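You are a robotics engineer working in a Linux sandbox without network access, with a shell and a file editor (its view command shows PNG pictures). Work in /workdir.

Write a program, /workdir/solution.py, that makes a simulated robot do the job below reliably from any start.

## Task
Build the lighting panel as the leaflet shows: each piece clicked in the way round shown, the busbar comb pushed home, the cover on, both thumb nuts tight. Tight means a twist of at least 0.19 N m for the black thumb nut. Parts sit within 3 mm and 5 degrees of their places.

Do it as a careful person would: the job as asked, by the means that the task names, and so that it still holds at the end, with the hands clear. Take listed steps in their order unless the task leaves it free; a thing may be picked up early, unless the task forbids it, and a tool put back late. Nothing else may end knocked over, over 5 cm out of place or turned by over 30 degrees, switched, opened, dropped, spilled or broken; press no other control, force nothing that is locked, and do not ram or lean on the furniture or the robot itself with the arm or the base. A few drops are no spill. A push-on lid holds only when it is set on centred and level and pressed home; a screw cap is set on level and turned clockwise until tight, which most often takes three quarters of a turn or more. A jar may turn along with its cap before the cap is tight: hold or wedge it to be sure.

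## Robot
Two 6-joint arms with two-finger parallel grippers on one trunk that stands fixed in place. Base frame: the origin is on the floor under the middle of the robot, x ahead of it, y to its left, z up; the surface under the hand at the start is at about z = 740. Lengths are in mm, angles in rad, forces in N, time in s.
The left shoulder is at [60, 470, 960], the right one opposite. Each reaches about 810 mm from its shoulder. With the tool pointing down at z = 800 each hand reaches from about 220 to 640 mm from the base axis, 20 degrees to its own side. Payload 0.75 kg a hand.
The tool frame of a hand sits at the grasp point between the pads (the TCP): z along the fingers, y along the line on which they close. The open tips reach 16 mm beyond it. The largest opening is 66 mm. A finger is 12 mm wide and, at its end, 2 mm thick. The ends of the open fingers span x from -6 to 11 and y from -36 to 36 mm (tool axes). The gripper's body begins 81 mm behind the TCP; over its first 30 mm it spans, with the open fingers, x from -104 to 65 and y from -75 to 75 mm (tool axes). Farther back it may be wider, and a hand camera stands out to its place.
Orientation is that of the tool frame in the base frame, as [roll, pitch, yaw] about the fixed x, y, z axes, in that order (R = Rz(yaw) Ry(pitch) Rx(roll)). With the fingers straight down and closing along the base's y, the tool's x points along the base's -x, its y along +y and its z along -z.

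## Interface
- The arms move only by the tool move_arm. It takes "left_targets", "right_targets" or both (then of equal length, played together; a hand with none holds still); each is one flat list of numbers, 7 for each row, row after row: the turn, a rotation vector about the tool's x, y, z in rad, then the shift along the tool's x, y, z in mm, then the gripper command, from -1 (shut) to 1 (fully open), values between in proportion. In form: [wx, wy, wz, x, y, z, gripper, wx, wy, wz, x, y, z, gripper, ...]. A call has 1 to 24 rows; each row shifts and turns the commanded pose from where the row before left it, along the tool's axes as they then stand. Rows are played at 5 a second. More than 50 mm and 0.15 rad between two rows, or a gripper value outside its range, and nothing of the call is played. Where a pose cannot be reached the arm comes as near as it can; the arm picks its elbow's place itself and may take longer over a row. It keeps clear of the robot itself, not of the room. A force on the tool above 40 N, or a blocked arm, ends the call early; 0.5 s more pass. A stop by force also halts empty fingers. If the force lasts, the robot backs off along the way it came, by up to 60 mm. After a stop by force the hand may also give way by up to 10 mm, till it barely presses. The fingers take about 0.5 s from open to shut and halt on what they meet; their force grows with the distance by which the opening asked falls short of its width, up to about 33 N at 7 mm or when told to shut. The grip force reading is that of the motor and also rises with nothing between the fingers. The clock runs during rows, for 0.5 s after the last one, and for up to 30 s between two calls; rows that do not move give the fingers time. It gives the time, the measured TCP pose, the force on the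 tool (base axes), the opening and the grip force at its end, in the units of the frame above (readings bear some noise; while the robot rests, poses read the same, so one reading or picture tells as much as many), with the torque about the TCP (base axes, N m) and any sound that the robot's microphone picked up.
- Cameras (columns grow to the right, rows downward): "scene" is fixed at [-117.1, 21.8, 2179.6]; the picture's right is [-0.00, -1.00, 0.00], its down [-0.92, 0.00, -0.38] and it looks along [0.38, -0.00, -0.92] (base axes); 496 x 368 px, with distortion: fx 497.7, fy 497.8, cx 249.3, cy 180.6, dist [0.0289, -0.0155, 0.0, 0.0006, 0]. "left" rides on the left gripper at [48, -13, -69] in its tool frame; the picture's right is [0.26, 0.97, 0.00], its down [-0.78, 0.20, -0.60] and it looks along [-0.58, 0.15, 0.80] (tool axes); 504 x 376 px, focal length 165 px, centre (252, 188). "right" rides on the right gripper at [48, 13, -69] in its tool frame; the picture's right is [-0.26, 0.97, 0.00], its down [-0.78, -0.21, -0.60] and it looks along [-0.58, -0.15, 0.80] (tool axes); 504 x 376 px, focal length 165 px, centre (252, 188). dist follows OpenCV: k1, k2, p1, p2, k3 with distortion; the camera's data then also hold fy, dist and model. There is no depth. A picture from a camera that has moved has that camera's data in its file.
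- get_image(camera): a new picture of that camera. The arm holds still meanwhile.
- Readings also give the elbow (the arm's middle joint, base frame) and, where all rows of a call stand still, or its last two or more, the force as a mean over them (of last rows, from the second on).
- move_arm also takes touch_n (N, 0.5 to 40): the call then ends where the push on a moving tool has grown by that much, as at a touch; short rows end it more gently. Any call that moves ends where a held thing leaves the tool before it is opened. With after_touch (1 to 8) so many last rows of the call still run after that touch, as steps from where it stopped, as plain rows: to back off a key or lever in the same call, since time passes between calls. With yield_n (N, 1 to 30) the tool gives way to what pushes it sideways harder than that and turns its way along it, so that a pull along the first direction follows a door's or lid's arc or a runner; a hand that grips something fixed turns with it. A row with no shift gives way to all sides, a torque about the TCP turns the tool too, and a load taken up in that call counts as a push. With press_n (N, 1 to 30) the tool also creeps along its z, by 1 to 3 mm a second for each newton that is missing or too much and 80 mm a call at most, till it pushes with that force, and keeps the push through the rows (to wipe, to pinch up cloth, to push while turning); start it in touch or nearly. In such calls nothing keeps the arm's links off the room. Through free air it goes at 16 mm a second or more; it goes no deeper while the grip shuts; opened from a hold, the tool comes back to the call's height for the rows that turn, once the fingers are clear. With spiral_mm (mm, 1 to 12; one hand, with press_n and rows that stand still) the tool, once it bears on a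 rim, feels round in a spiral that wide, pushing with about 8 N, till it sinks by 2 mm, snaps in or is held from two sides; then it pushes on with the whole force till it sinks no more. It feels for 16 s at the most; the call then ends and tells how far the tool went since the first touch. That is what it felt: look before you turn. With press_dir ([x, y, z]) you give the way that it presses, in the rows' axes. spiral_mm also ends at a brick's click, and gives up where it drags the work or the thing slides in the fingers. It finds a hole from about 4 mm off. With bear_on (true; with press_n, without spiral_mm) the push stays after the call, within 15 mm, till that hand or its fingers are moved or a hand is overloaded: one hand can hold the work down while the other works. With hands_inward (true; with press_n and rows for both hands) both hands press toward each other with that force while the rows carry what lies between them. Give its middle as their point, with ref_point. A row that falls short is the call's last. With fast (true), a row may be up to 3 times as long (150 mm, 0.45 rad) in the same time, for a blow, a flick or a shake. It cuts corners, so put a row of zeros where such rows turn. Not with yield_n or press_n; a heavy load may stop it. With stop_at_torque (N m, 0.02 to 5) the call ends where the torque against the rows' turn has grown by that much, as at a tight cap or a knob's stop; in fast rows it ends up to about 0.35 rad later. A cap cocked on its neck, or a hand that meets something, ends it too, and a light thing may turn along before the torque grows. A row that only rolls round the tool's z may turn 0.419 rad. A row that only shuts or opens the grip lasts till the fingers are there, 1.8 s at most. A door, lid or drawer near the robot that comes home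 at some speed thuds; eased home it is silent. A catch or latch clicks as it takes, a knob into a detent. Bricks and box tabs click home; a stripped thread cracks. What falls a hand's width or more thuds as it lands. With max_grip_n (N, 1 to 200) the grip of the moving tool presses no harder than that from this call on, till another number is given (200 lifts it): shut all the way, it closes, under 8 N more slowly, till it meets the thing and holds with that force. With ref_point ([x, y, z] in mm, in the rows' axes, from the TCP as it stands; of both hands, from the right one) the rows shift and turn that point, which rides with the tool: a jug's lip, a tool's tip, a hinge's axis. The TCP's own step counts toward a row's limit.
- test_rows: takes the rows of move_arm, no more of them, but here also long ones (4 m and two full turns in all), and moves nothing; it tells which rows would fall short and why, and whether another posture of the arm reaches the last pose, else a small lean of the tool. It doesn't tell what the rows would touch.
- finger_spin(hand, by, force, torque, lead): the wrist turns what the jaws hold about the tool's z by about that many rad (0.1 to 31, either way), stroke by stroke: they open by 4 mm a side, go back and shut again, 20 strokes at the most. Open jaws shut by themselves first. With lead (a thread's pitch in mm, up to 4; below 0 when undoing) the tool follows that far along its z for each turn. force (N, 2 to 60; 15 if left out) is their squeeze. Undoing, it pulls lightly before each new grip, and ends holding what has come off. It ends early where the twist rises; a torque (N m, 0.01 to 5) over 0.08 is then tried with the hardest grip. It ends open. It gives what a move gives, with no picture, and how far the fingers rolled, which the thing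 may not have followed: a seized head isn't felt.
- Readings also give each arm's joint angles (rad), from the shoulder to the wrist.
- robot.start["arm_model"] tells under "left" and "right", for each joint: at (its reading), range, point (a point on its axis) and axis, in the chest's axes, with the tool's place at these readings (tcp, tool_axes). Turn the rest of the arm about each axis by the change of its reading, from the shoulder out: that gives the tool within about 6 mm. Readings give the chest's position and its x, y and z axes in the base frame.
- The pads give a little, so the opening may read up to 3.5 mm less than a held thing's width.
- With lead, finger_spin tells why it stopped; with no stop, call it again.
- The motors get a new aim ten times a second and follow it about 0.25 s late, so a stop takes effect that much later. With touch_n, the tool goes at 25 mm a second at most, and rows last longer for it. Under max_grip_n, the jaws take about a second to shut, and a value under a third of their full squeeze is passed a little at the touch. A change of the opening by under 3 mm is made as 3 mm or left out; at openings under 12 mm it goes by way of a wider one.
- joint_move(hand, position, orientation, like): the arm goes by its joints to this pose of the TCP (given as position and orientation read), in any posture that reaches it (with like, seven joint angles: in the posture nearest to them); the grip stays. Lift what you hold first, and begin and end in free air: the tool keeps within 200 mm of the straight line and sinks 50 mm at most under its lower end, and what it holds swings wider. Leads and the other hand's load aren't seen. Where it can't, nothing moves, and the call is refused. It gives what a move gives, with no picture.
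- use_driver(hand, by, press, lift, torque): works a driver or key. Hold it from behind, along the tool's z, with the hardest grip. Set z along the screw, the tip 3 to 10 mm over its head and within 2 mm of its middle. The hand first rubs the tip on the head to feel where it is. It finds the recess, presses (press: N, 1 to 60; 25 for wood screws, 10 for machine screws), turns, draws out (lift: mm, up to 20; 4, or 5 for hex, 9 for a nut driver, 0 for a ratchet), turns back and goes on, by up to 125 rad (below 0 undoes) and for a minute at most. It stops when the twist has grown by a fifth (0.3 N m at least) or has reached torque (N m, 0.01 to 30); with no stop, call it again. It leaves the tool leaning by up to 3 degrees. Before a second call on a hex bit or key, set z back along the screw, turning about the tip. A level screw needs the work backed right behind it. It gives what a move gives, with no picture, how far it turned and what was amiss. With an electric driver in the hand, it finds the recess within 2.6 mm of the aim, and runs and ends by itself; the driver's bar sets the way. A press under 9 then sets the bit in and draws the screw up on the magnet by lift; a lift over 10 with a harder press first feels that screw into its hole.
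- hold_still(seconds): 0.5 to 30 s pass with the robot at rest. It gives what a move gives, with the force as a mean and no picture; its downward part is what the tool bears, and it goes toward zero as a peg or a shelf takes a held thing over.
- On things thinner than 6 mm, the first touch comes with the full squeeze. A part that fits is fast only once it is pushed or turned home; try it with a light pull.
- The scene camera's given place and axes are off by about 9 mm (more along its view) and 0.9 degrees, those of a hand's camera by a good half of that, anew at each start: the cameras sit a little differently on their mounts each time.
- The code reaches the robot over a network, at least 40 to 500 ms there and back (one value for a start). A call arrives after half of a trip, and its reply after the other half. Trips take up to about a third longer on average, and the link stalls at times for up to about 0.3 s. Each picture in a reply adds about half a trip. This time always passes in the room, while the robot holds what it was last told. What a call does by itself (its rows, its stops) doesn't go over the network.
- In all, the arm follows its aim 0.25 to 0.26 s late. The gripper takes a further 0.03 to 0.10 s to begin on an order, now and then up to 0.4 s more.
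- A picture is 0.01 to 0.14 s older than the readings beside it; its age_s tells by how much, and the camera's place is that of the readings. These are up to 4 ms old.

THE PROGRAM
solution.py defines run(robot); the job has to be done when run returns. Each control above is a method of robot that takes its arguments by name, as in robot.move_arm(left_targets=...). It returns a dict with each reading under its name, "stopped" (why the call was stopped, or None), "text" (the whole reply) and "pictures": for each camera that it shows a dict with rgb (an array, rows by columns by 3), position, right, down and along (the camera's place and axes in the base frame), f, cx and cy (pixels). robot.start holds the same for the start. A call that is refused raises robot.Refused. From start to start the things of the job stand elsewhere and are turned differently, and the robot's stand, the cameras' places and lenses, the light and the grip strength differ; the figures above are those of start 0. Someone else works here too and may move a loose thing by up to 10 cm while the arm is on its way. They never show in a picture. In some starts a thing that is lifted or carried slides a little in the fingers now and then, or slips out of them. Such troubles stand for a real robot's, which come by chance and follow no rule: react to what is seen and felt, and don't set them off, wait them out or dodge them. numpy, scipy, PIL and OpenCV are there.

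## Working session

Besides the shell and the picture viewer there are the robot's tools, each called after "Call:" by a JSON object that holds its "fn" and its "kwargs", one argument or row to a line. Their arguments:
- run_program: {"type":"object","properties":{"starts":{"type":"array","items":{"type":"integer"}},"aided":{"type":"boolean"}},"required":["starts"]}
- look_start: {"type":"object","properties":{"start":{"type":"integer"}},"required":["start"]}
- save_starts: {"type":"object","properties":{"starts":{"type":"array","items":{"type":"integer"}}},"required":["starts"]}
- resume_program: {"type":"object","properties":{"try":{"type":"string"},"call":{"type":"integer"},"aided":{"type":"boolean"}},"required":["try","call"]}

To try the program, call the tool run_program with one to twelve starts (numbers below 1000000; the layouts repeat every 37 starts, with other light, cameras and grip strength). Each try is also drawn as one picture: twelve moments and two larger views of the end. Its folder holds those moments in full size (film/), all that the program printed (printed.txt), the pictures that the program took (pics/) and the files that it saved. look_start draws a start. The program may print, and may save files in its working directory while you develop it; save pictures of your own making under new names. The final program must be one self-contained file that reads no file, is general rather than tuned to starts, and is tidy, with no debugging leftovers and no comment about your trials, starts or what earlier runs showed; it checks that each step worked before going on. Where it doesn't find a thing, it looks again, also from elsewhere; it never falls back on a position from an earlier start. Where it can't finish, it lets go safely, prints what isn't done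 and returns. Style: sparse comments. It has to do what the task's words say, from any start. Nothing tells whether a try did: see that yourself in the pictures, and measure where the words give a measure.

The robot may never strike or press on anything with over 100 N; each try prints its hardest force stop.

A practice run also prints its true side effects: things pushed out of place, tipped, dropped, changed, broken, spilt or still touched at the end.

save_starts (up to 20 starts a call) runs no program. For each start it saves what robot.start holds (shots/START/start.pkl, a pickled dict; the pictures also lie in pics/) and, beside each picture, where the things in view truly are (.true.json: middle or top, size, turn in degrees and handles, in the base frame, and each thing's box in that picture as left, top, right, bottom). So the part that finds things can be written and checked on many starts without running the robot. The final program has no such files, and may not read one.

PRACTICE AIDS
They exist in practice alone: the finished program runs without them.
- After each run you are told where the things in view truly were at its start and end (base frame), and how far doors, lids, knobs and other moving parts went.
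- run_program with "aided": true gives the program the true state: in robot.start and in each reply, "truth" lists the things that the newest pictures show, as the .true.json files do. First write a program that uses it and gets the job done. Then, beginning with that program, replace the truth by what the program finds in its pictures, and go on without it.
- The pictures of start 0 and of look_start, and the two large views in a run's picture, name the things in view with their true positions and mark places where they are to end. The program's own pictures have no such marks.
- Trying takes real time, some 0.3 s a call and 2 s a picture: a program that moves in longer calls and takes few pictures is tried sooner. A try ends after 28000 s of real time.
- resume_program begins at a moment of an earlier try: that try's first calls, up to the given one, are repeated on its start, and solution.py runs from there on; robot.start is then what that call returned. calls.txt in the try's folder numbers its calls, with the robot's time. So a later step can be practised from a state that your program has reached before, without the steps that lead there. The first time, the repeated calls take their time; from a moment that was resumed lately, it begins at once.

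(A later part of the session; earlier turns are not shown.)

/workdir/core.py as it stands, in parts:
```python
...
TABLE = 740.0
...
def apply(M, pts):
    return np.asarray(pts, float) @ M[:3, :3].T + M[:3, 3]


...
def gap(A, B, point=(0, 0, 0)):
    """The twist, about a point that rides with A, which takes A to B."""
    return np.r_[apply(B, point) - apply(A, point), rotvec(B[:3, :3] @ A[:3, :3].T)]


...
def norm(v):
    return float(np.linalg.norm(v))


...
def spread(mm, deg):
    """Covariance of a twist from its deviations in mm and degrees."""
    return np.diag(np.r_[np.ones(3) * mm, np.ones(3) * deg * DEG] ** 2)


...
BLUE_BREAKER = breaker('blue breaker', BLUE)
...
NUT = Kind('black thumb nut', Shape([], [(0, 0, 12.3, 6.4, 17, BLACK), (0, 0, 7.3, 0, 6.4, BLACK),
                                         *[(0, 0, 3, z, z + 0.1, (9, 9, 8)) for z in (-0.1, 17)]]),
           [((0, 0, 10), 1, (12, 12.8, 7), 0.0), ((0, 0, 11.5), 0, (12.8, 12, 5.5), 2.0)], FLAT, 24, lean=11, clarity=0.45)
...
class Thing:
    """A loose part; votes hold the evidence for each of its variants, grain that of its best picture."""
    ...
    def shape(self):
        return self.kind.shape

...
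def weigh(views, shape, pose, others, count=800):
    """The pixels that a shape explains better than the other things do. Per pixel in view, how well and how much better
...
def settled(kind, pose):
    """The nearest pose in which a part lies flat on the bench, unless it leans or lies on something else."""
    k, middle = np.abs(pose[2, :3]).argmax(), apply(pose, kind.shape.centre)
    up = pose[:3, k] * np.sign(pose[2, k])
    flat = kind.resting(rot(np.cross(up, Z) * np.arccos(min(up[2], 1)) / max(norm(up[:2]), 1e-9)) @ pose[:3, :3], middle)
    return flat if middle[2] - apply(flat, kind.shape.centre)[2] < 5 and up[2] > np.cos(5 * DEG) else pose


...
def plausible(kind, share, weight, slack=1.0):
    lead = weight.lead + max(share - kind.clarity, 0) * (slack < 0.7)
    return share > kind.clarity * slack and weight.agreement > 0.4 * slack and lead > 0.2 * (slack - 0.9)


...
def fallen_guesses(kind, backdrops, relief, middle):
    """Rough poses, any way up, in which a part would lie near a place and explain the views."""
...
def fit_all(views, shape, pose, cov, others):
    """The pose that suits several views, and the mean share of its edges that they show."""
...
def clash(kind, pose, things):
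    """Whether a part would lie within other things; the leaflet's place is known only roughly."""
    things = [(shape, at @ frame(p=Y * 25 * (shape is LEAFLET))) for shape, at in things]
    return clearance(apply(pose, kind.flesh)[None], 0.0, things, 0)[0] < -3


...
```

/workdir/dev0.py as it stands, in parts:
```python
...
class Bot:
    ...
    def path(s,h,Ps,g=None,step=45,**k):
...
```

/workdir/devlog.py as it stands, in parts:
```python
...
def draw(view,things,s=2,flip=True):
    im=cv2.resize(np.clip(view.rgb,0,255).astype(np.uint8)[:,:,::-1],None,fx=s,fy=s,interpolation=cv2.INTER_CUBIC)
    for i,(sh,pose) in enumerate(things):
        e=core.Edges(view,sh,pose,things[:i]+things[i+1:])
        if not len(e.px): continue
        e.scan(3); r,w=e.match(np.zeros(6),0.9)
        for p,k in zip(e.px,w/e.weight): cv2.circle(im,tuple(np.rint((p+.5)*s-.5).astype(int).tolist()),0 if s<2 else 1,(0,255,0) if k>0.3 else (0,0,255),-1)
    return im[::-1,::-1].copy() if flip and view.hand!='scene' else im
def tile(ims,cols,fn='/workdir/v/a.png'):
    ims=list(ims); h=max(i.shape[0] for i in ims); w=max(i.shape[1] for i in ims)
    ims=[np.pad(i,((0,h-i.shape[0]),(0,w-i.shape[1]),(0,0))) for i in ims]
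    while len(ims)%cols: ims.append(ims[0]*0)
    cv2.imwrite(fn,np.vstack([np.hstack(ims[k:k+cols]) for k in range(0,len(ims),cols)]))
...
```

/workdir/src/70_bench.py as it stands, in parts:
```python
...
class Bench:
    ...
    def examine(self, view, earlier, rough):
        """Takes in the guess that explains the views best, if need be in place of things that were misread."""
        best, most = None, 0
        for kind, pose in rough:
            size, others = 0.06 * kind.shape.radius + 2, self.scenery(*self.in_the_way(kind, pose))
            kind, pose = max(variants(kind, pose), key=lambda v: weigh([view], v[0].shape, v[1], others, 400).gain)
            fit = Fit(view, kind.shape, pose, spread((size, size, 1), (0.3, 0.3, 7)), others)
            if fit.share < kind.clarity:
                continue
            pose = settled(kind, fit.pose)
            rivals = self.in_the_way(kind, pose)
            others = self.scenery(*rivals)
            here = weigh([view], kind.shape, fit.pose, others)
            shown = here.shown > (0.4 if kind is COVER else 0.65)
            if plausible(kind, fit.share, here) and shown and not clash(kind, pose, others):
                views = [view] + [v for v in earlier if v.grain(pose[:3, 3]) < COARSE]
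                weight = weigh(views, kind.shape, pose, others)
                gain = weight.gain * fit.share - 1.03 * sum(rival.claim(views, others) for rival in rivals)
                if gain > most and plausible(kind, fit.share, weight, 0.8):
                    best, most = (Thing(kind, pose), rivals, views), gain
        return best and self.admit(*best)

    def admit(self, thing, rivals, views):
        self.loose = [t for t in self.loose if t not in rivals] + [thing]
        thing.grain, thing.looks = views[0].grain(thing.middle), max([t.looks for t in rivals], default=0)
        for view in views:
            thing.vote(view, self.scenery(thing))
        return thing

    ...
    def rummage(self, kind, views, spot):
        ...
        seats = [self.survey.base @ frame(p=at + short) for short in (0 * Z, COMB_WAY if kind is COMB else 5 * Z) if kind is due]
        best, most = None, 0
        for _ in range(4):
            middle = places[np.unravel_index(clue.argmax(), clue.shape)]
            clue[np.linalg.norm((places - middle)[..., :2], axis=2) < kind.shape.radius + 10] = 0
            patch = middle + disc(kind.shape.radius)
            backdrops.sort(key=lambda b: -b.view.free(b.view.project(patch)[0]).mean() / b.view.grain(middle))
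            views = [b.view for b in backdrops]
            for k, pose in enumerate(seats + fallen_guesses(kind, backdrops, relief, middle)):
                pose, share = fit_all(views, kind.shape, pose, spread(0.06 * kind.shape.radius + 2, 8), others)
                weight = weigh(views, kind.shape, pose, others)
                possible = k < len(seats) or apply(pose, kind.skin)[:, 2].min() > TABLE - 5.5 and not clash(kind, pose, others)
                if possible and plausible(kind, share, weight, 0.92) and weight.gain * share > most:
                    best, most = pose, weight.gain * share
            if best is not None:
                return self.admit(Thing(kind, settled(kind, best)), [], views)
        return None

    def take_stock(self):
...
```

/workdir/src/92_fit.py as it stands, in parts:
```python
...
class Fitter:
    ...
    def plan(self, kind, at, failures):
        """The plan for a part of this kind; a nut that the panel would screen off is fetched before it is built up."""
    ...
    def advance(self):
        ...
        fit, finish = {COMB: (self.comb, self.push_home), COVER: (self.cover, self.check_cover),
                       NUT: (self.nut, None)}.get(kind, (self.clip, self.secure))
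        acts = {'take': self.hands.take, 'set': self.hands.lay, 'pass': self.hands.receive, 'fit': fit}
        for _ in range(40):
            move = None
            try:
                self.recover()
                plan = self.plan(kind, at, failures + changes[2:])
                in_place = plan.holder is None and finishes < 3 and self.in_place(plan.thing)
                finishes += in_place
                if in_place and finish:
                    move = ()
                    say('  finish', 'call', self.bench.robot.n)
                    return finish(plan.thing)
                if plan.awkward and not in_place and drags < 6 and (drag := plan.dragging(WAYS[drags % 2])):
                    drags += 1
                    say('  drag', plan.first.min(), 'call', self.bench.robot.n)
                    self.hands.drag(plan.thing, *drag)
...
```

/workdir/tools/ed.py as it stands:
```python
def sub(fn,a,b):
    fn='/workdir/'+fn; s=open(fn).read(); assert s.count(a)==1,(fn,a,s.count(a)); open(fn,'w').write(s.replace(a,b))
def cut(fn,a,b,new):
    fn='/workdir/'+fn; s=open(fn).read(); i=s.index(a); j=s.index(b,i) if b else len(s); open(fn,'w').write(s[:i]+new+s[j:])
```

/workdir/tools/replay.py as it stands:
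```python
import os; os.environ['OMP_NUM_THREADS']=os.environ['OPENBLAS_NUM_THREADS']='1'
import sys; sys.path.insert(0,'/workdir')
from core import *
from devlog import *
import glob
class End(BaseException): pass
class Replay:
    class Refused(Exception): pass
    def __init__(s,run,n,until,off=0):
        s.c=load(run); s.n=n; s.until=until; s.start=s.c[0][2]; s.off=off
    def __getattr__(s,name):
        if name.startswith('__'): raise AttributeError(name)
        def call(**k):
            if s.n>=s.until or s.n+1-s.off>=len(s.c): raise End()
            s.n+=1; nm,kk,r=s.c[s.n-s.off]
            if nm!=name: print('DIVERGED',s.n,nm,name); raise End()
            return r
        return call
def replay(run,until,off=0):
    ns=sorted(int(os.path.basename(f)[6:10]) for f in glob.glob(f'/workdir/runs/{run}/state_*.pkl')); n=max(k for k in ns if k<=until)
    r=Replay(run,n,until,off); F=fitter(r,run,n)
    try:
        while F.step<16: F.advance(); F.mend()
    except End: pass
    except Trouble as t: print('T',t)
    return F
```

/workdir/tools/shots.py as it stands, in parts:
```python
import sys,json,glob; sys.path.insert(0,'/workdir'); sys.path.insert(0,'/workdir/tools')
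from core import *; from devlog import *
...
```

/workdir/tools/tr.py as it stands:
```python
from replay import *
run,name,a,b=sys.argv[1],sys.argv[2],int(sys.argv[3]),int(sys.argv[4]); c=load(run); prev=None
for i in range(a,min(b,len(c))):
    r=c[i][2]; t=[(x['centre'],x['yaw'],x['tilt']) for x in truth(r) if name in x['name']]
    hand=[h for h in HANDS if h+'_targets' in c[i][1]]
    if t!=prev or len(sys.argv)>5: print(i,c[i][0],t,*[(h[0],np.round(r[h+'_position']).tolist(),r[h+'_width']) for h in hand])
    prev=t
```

```bash
cd /workdir/tools && cat > /tmp/r1.py <<'EOF'
import sys; sys.path.insert(0,'/workdir/tools')
from replay import *
import core
o=core.fit_all; op=core.plausible; last={}
def fa(views,shape,pose,cov,others):
    p,s=o(views,shape,pose,cov,others); w=weigh(views,shape,p,others)
    print('  cand',apply(pose,shape.centre).round(),'->',apply(p,shape.centre).round(),'up %.2f share %.2f'%(p[2,2],s),np.array(w),'clash',clash(BLUE_BREAKER,p,others)); last['v']=views; return p,s
core.fit_all=fa
F=replay('059_start392',419)
tile([draw(v,[(t.shape,t.pose) for t in F.bench.loose if t.kind is BLUE_BREAKER],1) for v in last['v']],3)
EOF
python /tmp/r1.py 2>&1 | cut -c1-170 | tail -40; python tr.py 059_start392 "blue breaker" 398 420 | cut -c1-200
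```

```text
  takeR fitR 44 cost 0.42 call 396 tilt 0.0 room 49.01
   look 0.49 [1418.8    0.7    0.4    1. ] [ 0.7 -1.7  0.5  0.   0.   0.3] 1531.52
   near 24 [ 0.3 -0.9  0.4 -0.4 -0.2 -0.4] [0. 0. 0. 0. 0. 0.]
   in width 44.2 45.0
  trouble at call 404
Setback: the blue breaker slipped.
   forget blue breaker [ 325.9 -445.7  806.7]
  cand [ 430. -214.  783.] -> [ 430. -203.  789.] up 1.00 share 0.48 [7.59 0.58 0.   0.25] clash True
  cand [ 430. -214.  788.] -> [ 429. -204.  789.] up 1.00 share 0.47 [44.83  0.58  0.01  0.25] clash True
  cand [ 194. -645.  775.] -> [ 194. -645.  775.] up -0.81 share 0.10 [2501.9     0.9     0.72    1.  ] clash False
  cand [ 201. -638.  779.] -> [ 201. -638.  779.] up -0.81 share 0.10 [2645.81    0.9     0.72    1.  ] clash False
  cand [ 201. -638.  775.] -> [ 201. -638.  775.] up -0.81 share 0.00 [2569.09    0.93    0.76    1.  ] clash False
  cand [ 194. -645.  775.] -> [ 194. -645.  775.] up -0.59 share 0.03 [2547.4     0.93    0.75    1.  ] clash False
  cand [ 201. -638.  779.] -> [ 201. -638.  779.] up -0.81 share 0.00 [2658.34    0.93    0.75    1.  ] clash False
  cand [ 194. -645.  776.] -> [ 194. -645.  776.] up -0.59 share 0.01 [2554.16    0.92    0.74    1.  ] clash False
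  cand [ 187. -645.  775.] -> [ 187. -645.  775.] up -0.59 share 0.04 [2414.26    0.88    0.71    1.  ] clash False
  cand [ 187. -645.  776.] -> [ 187. -645.  776.] up -0.59 share 0.02 [2430.      0.88    0.71    1.  ] clash False
  cand [ 194. -653.  776.] -> [ 194. -653.  776.] up -0.59 share 0.05 [2535.18    0.92    0.73    1.  ] clash False
  cand [ 209. -638.  775.] -> [ 209. -638.  775.] up -0.81 share 0.02 [2618.4     0.92    0.72    1.  ] clash False
  cand [ 194. -653.  775.] -> [ 194. -653.  775.] up -0.59 share 0.06 [2511.79    0.92    0.73    1.  ] clash False
  cand [ 209. -638.  775.] -> [ 209. -638.  775.] up -0.81 share 0.00 [2605.31    0.92    0.73    1.  ] clash False
  cand [ 209. -638.  775.] -> [ 209. -638.  775.] up -0.81 share 0.01 [2587.01    0.91    0.73    1.  ] clash False
  cand [ 209. -638.  779.] -> [ 209. -638.  779.] up -0.81 share 0.02 [2749.09    0.92    0.73    1.  ] clash False
  takeR fitR 44 cost 0.5 call 418 tilt 2.41 room 80.77
398 get_image [([314.0, -451.0, 778.0], -97.0, 0), ([425.0, -202.0, 784.0], -90.0, 0)]
404 move_arm [([327.0, -452.0, 779.0], -97.0, 0), ([425.0, -202.0, 784.0], -90.0, 0)] ('r', [315.0, -450.0, 830.0], 10.6)
406 joint_move [([324.0, -453.0, 780.0], -97.0, 1), ([425.0, -202.0, 784.0], -90.0, 0)]
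407 move_arm [([326.0, -452.0, 789.0], -97.0, 0), ([425.0, -202.0, 784.0], -90.0, 0)] ('r', [315.0, -451.0, 840.0], 10.1)
408 move_arm [([329.0, -452.0, 781.0], -97.0, 1), ([425.0, -202.0, 784.0], -90.0, 0)] ('r', [316.0, -450.0, 832.0], 10.1)
409 move_arm [([330.0, -452.0, 778.0], -97.0, 0), ([425.0, -202.0, 784.0], -90.0, 0)] ('r', [318.0, -450.0, 829.0], 10.1)
410 move_arm [([329.0, -452.0, 779.0], -97.0, 0), ([425.0, -202.0, 784.0], -90.0, 0)] ('r', [317.0, -450.0, 829.0], 10.1)
411 move_arm [([329.0, -452.0, 778.0], -97.0, 0), ([425.0, -202.0, 784.0], -90.0, 0)] ('r', [318.0, -451.0, 829.0], 35.2)
```

```bash
cd /workdir && awk '/== step 0/,/== step 1 /' runs/059_start386/log.txt | cut -c1-150 | sed -n 14,90p; python tools/tr.py 059_start386 "neutral" 100 300 | cut -c1-150 | tail -40
```

```text
  fitR 384 cost 1.03 call 80 tilt 26.75 room 36.33
   wide 8.94 10.37
   held 0.28 0.31 0.28 [-0.2  0.1 -0.4 -0.8  1.7  0.2] 15.0 12304.0
   panel 0.47 [ 0.6  0.3 -0.3  0.1 -0.4 -0.1] miss [ 1.6 -4.1 17.4 -2.3 -1.3  0.6]
   hover [0 0 9] [-0.5 -0.3  9.   0.3  0.1  0.5]
   wide 11.52 12.15
   held 0.34 0.35 0.34 [ 0.6  2.2 -0.9  1.1 -1.5  0.5] 15.0 14247.28
   panel 0.43 [ 0.9  0.3 -0.2  0.3 -0.3 -0.1] miss [-3.   0.3  7.9  1.9  1.1  1. ]
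   hover [0.  0.  7.8] [ 0.4  0.3  7.3 -0.2 -0.3  0.3]
   nudged [-0.1  1.1  5.  -0.1 -0.3 -0. ]
   bear 1.5 [0. 0. 0.] [-0.5  0.3  1.3 -0.1 -0.  -0.1] [3.1 2.4 6.8]
   bear 1.5 [ 0.   0.  -3.7] [-0.7  0.4  1.2 -0.  -0.  -0. ] [ 1.6  0.3 10.5]
   bear 8 [-0.7  0.4  1.2] [-0.5  0.   1.3 -0.1  0.1  0.1] [-0.4  2.5  9. ]
   bear 15 [-0.5  0.   1.3] [-0.4  0.2  1.1 -0.   0.1  0.1] [ 6.5  5.5 15.5]
   bear 20 [-0.4  0.2  1.1] [-0.4  0.2  0.9  0.1  0.1  0.1] [ 0.2  1.7 21.5]
   bear 24 [-0.4  0.2  0.9] [-0.3  0.2  1.   0.1  0.   0.2] [ 1.3  3.1 26. ]
   bear 28 [-0.3  0.2  1. ] [-0.2  0.1  1.   0.2  0.1  0.1] [ 8.7  8.1 26.8]
   bear 32 [-0.2  0.1  1. ] [-0.2  0.2  0.9  0.5  0.1  0.2] [ 1.7  3.5 31.4]
   press right 0.53 [ 0.2  0.6 -0.6 -0.  -0.2 -0. ] [ 0.2 -0.4  4.  -0.  -0.  -0. ]
   pushed 8 [-0.6  1.1  2.8] [ 1.5 -0.8 12.3]
   pushed 15 [-0.6  1.3  2.6] [-4.1  5.6 21. ]
   pushed 20 [-0.6  1.2  2.5] [-1.1  0.5 23.6]
   pushed 24 [-0.6  0.7  2.5] [-10.5   9.3  25.7]
   pushed 28 [-0.4  0.4  2.6] [-10.2  11.1  30.3]
   pushed 32 [-0.2 -1.6  2.5] [-2.2  2.7 33.6]
   press right 0.5 [ 0.1  0.4 -0.9 -0.  -0.1 -0. ] [ 0.2  0.5  3.6 -0.1  0.1  0.1]
   pushed 8 [-0.5  0.9  2.8] [-4.3  4.2 14.1]
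   pushed 15 [-0.6  0.8  2.7] [-6.7  6.6 17.6]
   pushed 20 [-0.6  0.1  2.9] [-1.2  2.5 22.4]
   pushed 24 [-0.5  0.4  2.7] [-0.6  1.4 26.6]
   pushed 28 [-0.6  0.9  2.6] [-10.6  10.4  31.6]
   pushed 32 [-0.6 -1.1  2.7] [-5.5  4.  34.8]
  trouble at call 130
Setback: the blue neutral bar did not click in.
  finish call 130
   press right 0.49 [ 0.2  0.4 -0.7 -0.  -0.1 -0.1] [ 0.2  0.8  3.5 -0.   0.1  0.1]
   pushed 8 [-1.2  0.   3. ] [-8.3  6.1 12.4]
   pushed 15 [-1.2 -1.8  3.2] [-5.2  3.6 19. ]
   pushed 20 [-1.1 -2.2  3.1] [ 3.1 -3.2 21. ]
   pushed 24 [-1.1 -1.6  2.9] [ 0.9 -2.1 26.2]
   pushed 28 [-1.1 -0.4  2.6] [ 3.9 -2.9 30.4]
   pushed 32 [-1.1  1.   2.3] [-11.8  11.4  35.4]
   press right 0.51 [ 0.3  0.7 -0.6  0.1 -0.2 -0.1] [-0.2 -0.7  3.8 -0.3  0.2  0.1]
   pushed 8 [-0.2  0.8  2.8] [-3.3  3.2 12. ]
   pushed 15 [-0.1  0.7  2.6] [ 1.7 -2.  17.2]
   pushed 20 [-0.1  0.7  2.5] [-1.6  1.1 22.4]
   pushed 24 [-0.1  0.5  2.4] [-7.1  5.9 27. ]
   pushed 28 [-0.1  0.8  2.3] [-10.7  11.7  29.6]
   pushed 32 [0.  0.7 2.3] [-1.9  2.7 32.4]
  trouble at call 156
Setback: the blue neutral bar did not click in.
  finish call 156
   press right 0.53 [ 0.   0.5 -1.1 -0.  -0.1  0. ] [ 0.2 -0.8  3.6 -0.1 -0.2  0. ]
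   pushed 8 [0.6 0.7 3.4] [-1.9  2.4 13.6]
   pushed 15 [0.6 0.8 3.3] [-0.9 -0.  19.4]
   pushed 20 [0.6 0.9 3.1] [-4.4  5.  26.1]
   pushed 24 [0.7 0.8 3.1] [ 4.6 -5.1 26. ]
   pushed 28 [0.7 0.7 3. ] [ 0.4 -0.2 30. ]
   pushed 32 [0.4 0.8 2.7] [-7.2  7.2 36.7]
   press right 0.52 [ 0.3  0.3 -0.9  0.  -0.3  0. ] [ 1.  -0.5  3.7 -0.2  0.1 -0. ]
   pushed 8 [-0.5  1.7  3.1] [-4.8  5.6 13.4]
   pushed 15 [-0.5 -0.9  2.9] [ 0.9 -1.6 17.8]
   pushed 20 [-0.6 -0.6  2.8] [-7.4  6.5 23.5]
   pushed 24 [-0.5 -1.   2.7] [-7.7  6.9 26.9]
   pushed 28 [-0.4 -1.3  2.6] [-0.9  2.1 30.3]
   pushed 32 [-0.4 -1.3  2.6] [-5.8  4.3 34.2]
  trouble at call 181
Setback: the blue neutral bar did not click in.
  finish call 181
   press right 0.53 [ 0.2  0.2 -1.1  0.  -0.1  0. ] [ 0.1  0.2  3.9 -0.1  0.2  0.1]
   pushed 8 [-0.2  0.5  3.2] [-4.9  4.2 13.8]
   pushed 15 [-0.2 -0.6  3.3] [-2.2  2.6 18. ]
   pushed 20 [0.1 0.6 2.9] [-3.6  3.9 22.8]
   pushed 24 [-0.   0.7  2.8] [-6.9  7.  28.4]
   pushed 28 [-0.   0.8  2.7] [-8.3  7.  32.8]
   pushed 32 [-0.1 -0.1  2.7] [-2.4  3.6 33.6]
   press right 0.5 [ 0.   0.3 -1.   0.1  0.  -0. ] [ 0.   0.8  4.  -0.2 -0.1  0.1]
166 move_arm [([495.0, -20.0, 759.0], 90.0, 3)] ('r', [488.0, -17.0, 788.0], 0.0)
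173 move_arm [([495.0, -20.0, 758.0], 90.0, 3)] ('r', [490.0, -16.0, 787.0], 0.0)
174 move_arm [([494.0, -20.0, 759.0], 90.0, 7)] ('r', [487.0, -16.0, 786.0], 0.0)
175 move_arm [([494.0, -20.0, 759.0], 90.0, 6)] ('r', [488.0, -15.0, 786.0], 0.0)
176 move_arm [([493.0, -20.0, 759.0], 90.0, 7)] ('r', [487.0, -16.0, 786.0], 0.0)
177 move_arm [([493.0, -20.0, 759.0], 90.0, 8)] ('r', [487.0, -16.0, 786.0], 0.0)
179 move_arm [([495.0, -20.0, 759.0], 90.0, 3)] ('r', [490.0, -13.0, 792.0], 0.0)
188 move_arm [([495.0, -20.0, 758.0], 90.0, 3)] ('r', [489.0, -16.0, 786.0], 0.0)
189 move_arm [([495.0, -20.0, 759.0], 90.0, 4)] ('r', [488.0, -16.0, 786.0], 0.0)
190 move_arm [([495.0, -20.0, 758.0], 90.0, 3)] ('r', [489.0, -16.0, 786.0], 0.0)
193 move_arm [([495.0, -20.0, 759.0], 90.0, 4)] ('r', [488.0, -16.0, 786.0], 0.0)
194 move_arm [([494.0, -20.0, 759.0], 90.0, 6)] ('r', [486.0, -16.0, 787.0], 0.0)
195 move_arm [([495.0, -20.0, 759.0], 90.0, 3)] ('r', [485.0, -16.0, 793.0], 0.0)
202 move_arm [([495.0, -20.0, 758.0], 90.0, 3)] ('r', [488.0, -15.0, 786.0], 0.0)
203 move_arm [([495.0, -20.0, 759.0], 90.0, 3)] ('r', [488.0, -15.0, 786.0], 0.0)
204 move_arm [([495.0, -20.0, 759.0], 90.0, 4)] ('r', [488.0, -15.0, 786.0], 0.0)
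205 move_arm [([495.0, -20.0, 758.0], 90.0, 3)] ('r', [489.0, -15.0, 786.0], 0.0)
206 move_arm [([495.0, -20.0, 759.0], 90.0, 4)] ('r', [488.0, -15.0, 786.0], 0.0)
207 move_arm [([494.0, -20.0, 759.0], 90.0, 7)] ('r', [486.0, -15.0, 786.0], 0.0)
208 move_arm [([495.0, -20.0, 759.0], 90.0, 3)] ('r', [487.0, -14.0, 790.0], 0.0)
221 move_arm [([495.0, -22.0, 759.0], 90.0, 3)] ('r', [494.0, -27.0, 768.0], 15.0)
222 move_arm [([495.0, -22.0, 787.0], 90.0, 3)] ('r', [495.0, -26.0, 797.0], 15.0)
224 move_arm [([347.0, -333.0, 775.0], 150.0, 3)] ('r', [355.0, -336.0, 787.0], 15.0)
226 move_arm [([347.0, -332.0, 758.0], 151.0, 1)] ('r', [355.0, -337.0, 770.0], 15.0)
227 move_arm [([347.0, -332.0, 753.0], 150.0, 1)] ('r', [354.0, -337.0, 765.0], 15.0)
228 move_arm [([348.0, -332.0, 753.0], 150.0, 0)] ('r', [355.0, -336.0, 765.0], 15.0)
242 move_arm [([348.0, -332.0, 780.0], 150.0, 0)] ('r', [353.0, -336.0, 785.0], 15.0)
244 move_arm [([493.0, -16.0, 774.0], 90.0, 0)] ('r', [492.0, -20.0, 780.0], 15.0)
246 move_arm [([493.0, -16.0, 766.0], 90.0, 1)] ('r', [492.0, -20.0, 772.0], 15.0)
247 move_arm [([495.0, -18.0, 768.0], 90.0, 1)] ('r', [494.0, -22.0, 774.0], 15.0)
248 move_arm [([496.0, -17.0, 768.0], 90.0, 0)] ('r', [494.0, -22.0, 774.0], 15.0)
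250 move_arm [([495.0, -18.0, 761.0], 90.0, 0)] ('r', [494.0, -22.0, 767.0], 15.0)
251 move_arm [([495.0, -16.0, 766.0], 90.0, 0)] ('r', [494.0, -20.0, 772.0], 15.0)
252 move_arm [([496.0, -15.0, 765.0], 90.0, 1)] ('r', [495.0, -19.0, 772.0], 15.0)
253 move_arm [([494.0, -17.0, 762.0], 90.0, 0)] ('r', [493.0, -21.0, 768.0], 15.0)
254 move_arm [([494.0, -18.0, 764.0], 90.0, 0)] ('r', [493.0, -22.0, 771.0], 15.0)
255 move_arm [([495.0, -18.0, 758.0], 90.0, 1)] ('r', [493.0, -21.0, 764.0], 15.0)
256 move_arm [([495.0, -17.0, 757.0], 90.0, 1)] ('r', [494.0, -22.0, 763.0], 15.0)
257 move_arm [([495.0, -17.0, 757.0], 90.0, 0)] ('r', [494.0, -22.0, 763.0], 15.0)
260 move_arm [([495.0, -17.0, 756.0], 90.0, 0)] ('r', [494.0, -21.0, 762.0], 14.8)
```

```bash
cd /workdir && export OMP_NUM_THREADS=1 OPENBLAS_NUM_THREADS=1 && python - <<'EOF'
import sys; sys.path.insert(0,'tools')
from ed import sub
sub('src/70_bench.py','''        best, most = None, 0
        for _ in range(4):
            middle = places''','''        best, most, sure = None, 0, False
        for _ in range(4):
            middle = places''')
sub('src/70_bench.py','''            for k, pose in enumerate(seats + fallen_guesses(kind, backdrops, relief, middle)):
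                pose, share = fit_all(views, kind.shape, pose, spread(0.06 * kind.shape.radius + 2, 8), others)
                weight = weigh(views, kind.shape, pose, others)
                possible = k < len(seats) or apply(pose, kind.skin)[:, 2].min() > TABLE - 5.5 and not clash(kind, pose, others)
                if possible and plausible(kind, share, weight, 0.92) and weight.gain * share > most:
                    best, most = pose, weight.gain * share
            if best is not None:
                return self.admit(Thing(kind, settled(kind, best)), [], views)
        return None
''','''            for pose in seats + fallen_guesses(kind, backdrops, relief, middle):
                pose, share = fit_all(views, kind.shape, pose, spread(0.06 * kind.shape.radius + 2, 8), others)
                weight = weigh(views, kind.shape, pose, others)
                seated = any(norm(gap(seat, pose, kind.shape.centre)[:3]) < 5 for seat in seats)
                possible = seated or apply(pose, kind.skin)[:, 2].min() > TABLE - 5.5 and not clash(kind, pose, others)
                if possible and plausible(kind, share, weight, 0.92) and weight.gain * share > most:
                    best, most, sure = Thing(kind, settled(kind, pose)), weight.gain * share, weight.lead > 0.1
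            if sure:
                break
        return best and self.admit(best, [], views)
''')
sub('src/92_fit.py','''                in_place = plan.holder is None and finishes < 3 and self.in_place(plan.thing)
''','''                patient = finishes < (3 if kind is NUT or not plan.moves else 1)
                in_place = plan.holder is None and patient and self.in_place(plan.thing)
''')
EOF
./build.sh; python /tmp/r1.py 2>&1 | cut -c1-170 | awk '/cand/ { if ($0 ~ /share 0\.[3-9]/) print; next } {print}' | tail -22
```

```text
  takeR fitR 44 cost 0.42 call 396 tilt 0.0 room 49.01
   look 0.49 [1418.8    0.7    0.4    1. ] [ 0.7 -1.7  0.5  0.   0.   0.3] 1531.52
   near 24 [ 0.3 -0.9  0.4 -0.4 -0.2 -0.4] [0. 0. 0. 0. 0. 0.]
   in width 44.2 45.0
  trouble at call 404
Setback: the blue breaker slipped.
   forget blue breaker [ 325.9 -445.7  806.7]
  cand [ 430. -214.  783.] -> [ 430. -203.  789.] up 1.00 share 0.48 [7.59 0.58 0.   0.25] clash True
  cand [ 430. -214.  788.] -> [ 429. -204.  789.] up 1.00 share 0.47 [44.83  0.58  0.01  0.25] clash True
  cand [ 430. -214.  783.] -> [ 430. -203.  789.] up 1.00 share 0.48 [7.59 0.58 0.   0.25] clash True
  cand [ 430. -214.  788.] -> [ 429. -204.  789.] up 1.00 share 0.47 [44.83  0.58  0.01  0.25] clash True
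  cand [ 430. -214.  783.] -> [ 430. -203.  789.] up 1.00 share 0.48 [7.59 0.58 0.   0.25] clash True
  cand [ 430. -214.  788.] -> [ 429. -204.  789.] up 1.00 share 0.47 [44.83  0.58  0.01  0.25] clash True
  cand [ 430. -214.  783.] -> [ 429. -202.  788.] up 1.00 share 0.46 [27.64  0.58  0.01  0.26] clash True
  cand [ 430. -214.  788.] -> [ 429. -205.  789.] up 1.00 share 0.43 [74.64  0.57  0.02  0.28] clash True
```

```bash
cd /workdir && ls && wc -l src/*.py && cat /tmp/r1.py
```

```text
__pycache__
base0.pkl
body.pkl
build.sh
core.py
core_050.py
core_051.py
core_052.py
core_053.py
core_054.py
core_055.py
core_059.py
dev0.py
devlog.py
final.py
final_049.py
final_055.py
fing.pkl
gt.pkl
hues.pkl
lay2.pkl
layouts.pkl
params.pkl
params0.pkl
pics
runs
shots
solution.py
src
src_ctx10
src_ctx7
start0
sv4.pkl
tools
v
    93 src/10_geom.py
   119 src/20_shape.py
   118 src/30_parts.py
   217 src/40_view.py
    96 src/45_hand.py
   293 src/50_arm.py
   104 src/60_sight.py
   276 src/65_find.py
   377 src/70_bench.py
   265 src/80_plan.py
   240 src/90_job.py
   428 src/92_fit.py
  2626 total
import sys; sys.path.insert(0,'/workdir/tools')
from replay import *
import core
o=core.fit_all; op=core.plausible; last={}
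def fa(views,shape,pose,cov,others):
    p,s=o(views,shape,pose,cov,others); w=weigh(views,shape,p,others)
    print('  cand',apply(pose,shape.centre).round(),'->',apply(p,shape.centre).round(),'up %.2f share %.2f'%(p[2,2],s),np.array(w),'clash',clash(BLUE_BREAKER,p,others)); last['v']=views; return p,s
core.fit_all=fa
F=replay('059_start392',419)
tile([draw(v,[(t.shape,t.pose) for t in F.bench.loose if t.kind is BLUE_BREAKER],1) for v in last['v']],3)
```

```bash
cd /workdir && cat tools/driver.py && cat build.sh && cat tools/release.py && cat tools/replay.py
```

```text
import os; os.environ['OMP_NUM_THREADS']=os.environ['OPENBLAS_NUM_THREADS']='1'
import sys; sys.path.insert(0,'/workdir')
from core import *
from devlog import *
import resource; cv2.setNumThreads(1)
FROM=(None,0); UNTIL=16; BUDGET=2300
def run(robot):
    robot=Logged(robot,BUDGET); Tee(); F=fitter(robot,*FROM); nv=0; t0=time.time()
    try:
        if F.bench.used is None: F.bench.take_stock(); save(F.bench); print(' ',compare(F.bench,truth(robot.start)))
        while F.step<UNTIL:
            print(' == step',F.step,STEPS[F.step][0].name,'call',robot.n,'view',nv,'cpu %.0f'%time.process_time())
            F.advance(); F.mend(); save(F.bench,'_%d'%F.step); nv=dump_views(nv)
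        F.bench.park()
    except Exception: print('FAILED',traceback.format_exc()[-300:].replace('\n ','\n.'))
    dump_views(nv); print('step',F.step,'call',robot.n,'cpu %.0f'%time.process_time(),'wall %.0f'%(time.time()-t0),'MB',resource.getrusage(0).ru_maxrss//1000)
#!/bin/bash
cd /workdir; cat src/*.py > core.py
"""core.py without the logging -> final.py"""
import ast,re,builtins
src=open('/workdir/core.py').read(); tree=ast.parse(src); lines=src.split('\n'); drop=set()
for n in ast.walk(tree):
    seg=ast.get_source_segment(src,n) if isinstance(n,(ast.Expr,ast.Assign)) else ''
    if seg and re.match(r'say\(|SHOW\b',seg): drop|=set(range(n.lineno-1,n.end_lineno))
    if isinstance(n,ast.FunctionDef) and n.name in('say','six'): drop|=set(range(n.lineno-1,n.end_lineno+2))
out='\n'.join(l for i,l in enumerate(lines) if i not in drop)
out=re.sub(r'\n{4,}','\n\n\n',out).rstrip()+'\n'
t=ast.parse(out); assert not re.search(r'\b(say|SHOW|six|LIMIT|truth)\b|robot\.n\b',out)
open('/workdir/final.py','w').write(out)
loads={n.id for n in ast.walk(t) if isinstance(n,ast.Name) and isinstance(n.ctx,ast.Load)}|{n.attr for n in ast.walk(t) if isinstance(n,ast.Attribute) and isinstance(n.ctx,ast.Load)}
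defs={n.name for n in ast.walk(t) if isinstance(n,(ast.FunctionDef,ast.ClassDef))}|{n.id for n in ast.walk(t) if isinstance(n,ast.Name) and isinstance(n.ctx,ast.Store)}|{n.attr for n in ast.walk(t) if isinstance(n,ast.Attribute) and isinstance(n.ctx,ast.Store)}|{(a.asname or a.name) for n in ast.walk(t) if isinstance(n,(ast.Import,ast.ImportFrom)) for a in n.names}
args={a.arg for n in ast.walk(t) if isinstance(n,ast.arguments) for a in n.args+n.kwonlyargs+[x for x in (n.vararg,n.kwarg) if x]}|{n.name for n in ast.walk(t) if isinstance(n,ast.ExceptHandler)}
print('unused',sorted(defs-loads-{'_','__init__','run'}))
print('undefined',sorted({n.id for n in ast.walk(t) if isinstance(n,ast.Name)}-defs-args-set(dir(builtins))))
for f in ast.walk(t):
    if isinstance(f,ast.FunctionDef):
        ld={n.id for n in ast.walk(f) if isinstance(n,ast.Name) and isinstance(n.ctx,ast.Load)}
        u={n.id for n in ast.walk(f) if isinstance(n,ast.Name) and isinstance(n.ctx,ast.Store)}-ld-{'_'}
        if u: print('unused locals',f.name,u)
print(len(out.split('\n')),'lines; long:',sum(len(l)>130 for l in out.split('\n')))
import os; os.environ['OMP_NUM_THREADS']=os.environ['OPENBLAS_NUM_THREADS']='1'
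import sys; sys.path.insert(0,'/workdir')
from core import *
from devlog import *
import glob
class End(BaseException): pass
class Replay:
    class Refused(Exception): pass
    def __init__(s,run,n,until,off=0):
        s.c=load(run); s.n=n; s.until=until; s.start=s.c[0][2]; s.off=off
    def __getattr__(s,name):
        if name.startswith('__'): raise AttributeError(name)
        def call(**k):
            if s.n>=s.until or s.n+1-s.off>=len(s.c): raise End()
            s.n+=1; nm,kk,r=s.c[s.n-s.off]
            if nm!=name: print('DIVERGED',s.n,nm,name); raise End()
            return r
        return call
def replay(run,until,off=0):
    ns=sorted(int(os.path.basename(f)[6:10]) for f in glob.glob(f'/workdir/runs/{run}/state_*.pkl')); n=max(k for k in ns if k<=until)
    r=Replay(run,n,until,off); F=fitter(r,run,n)
    try:
        while F.step<16: F.advance(); F.mend()
    except End: pass
    except Trouble as t: print('T',t)
    return F
```

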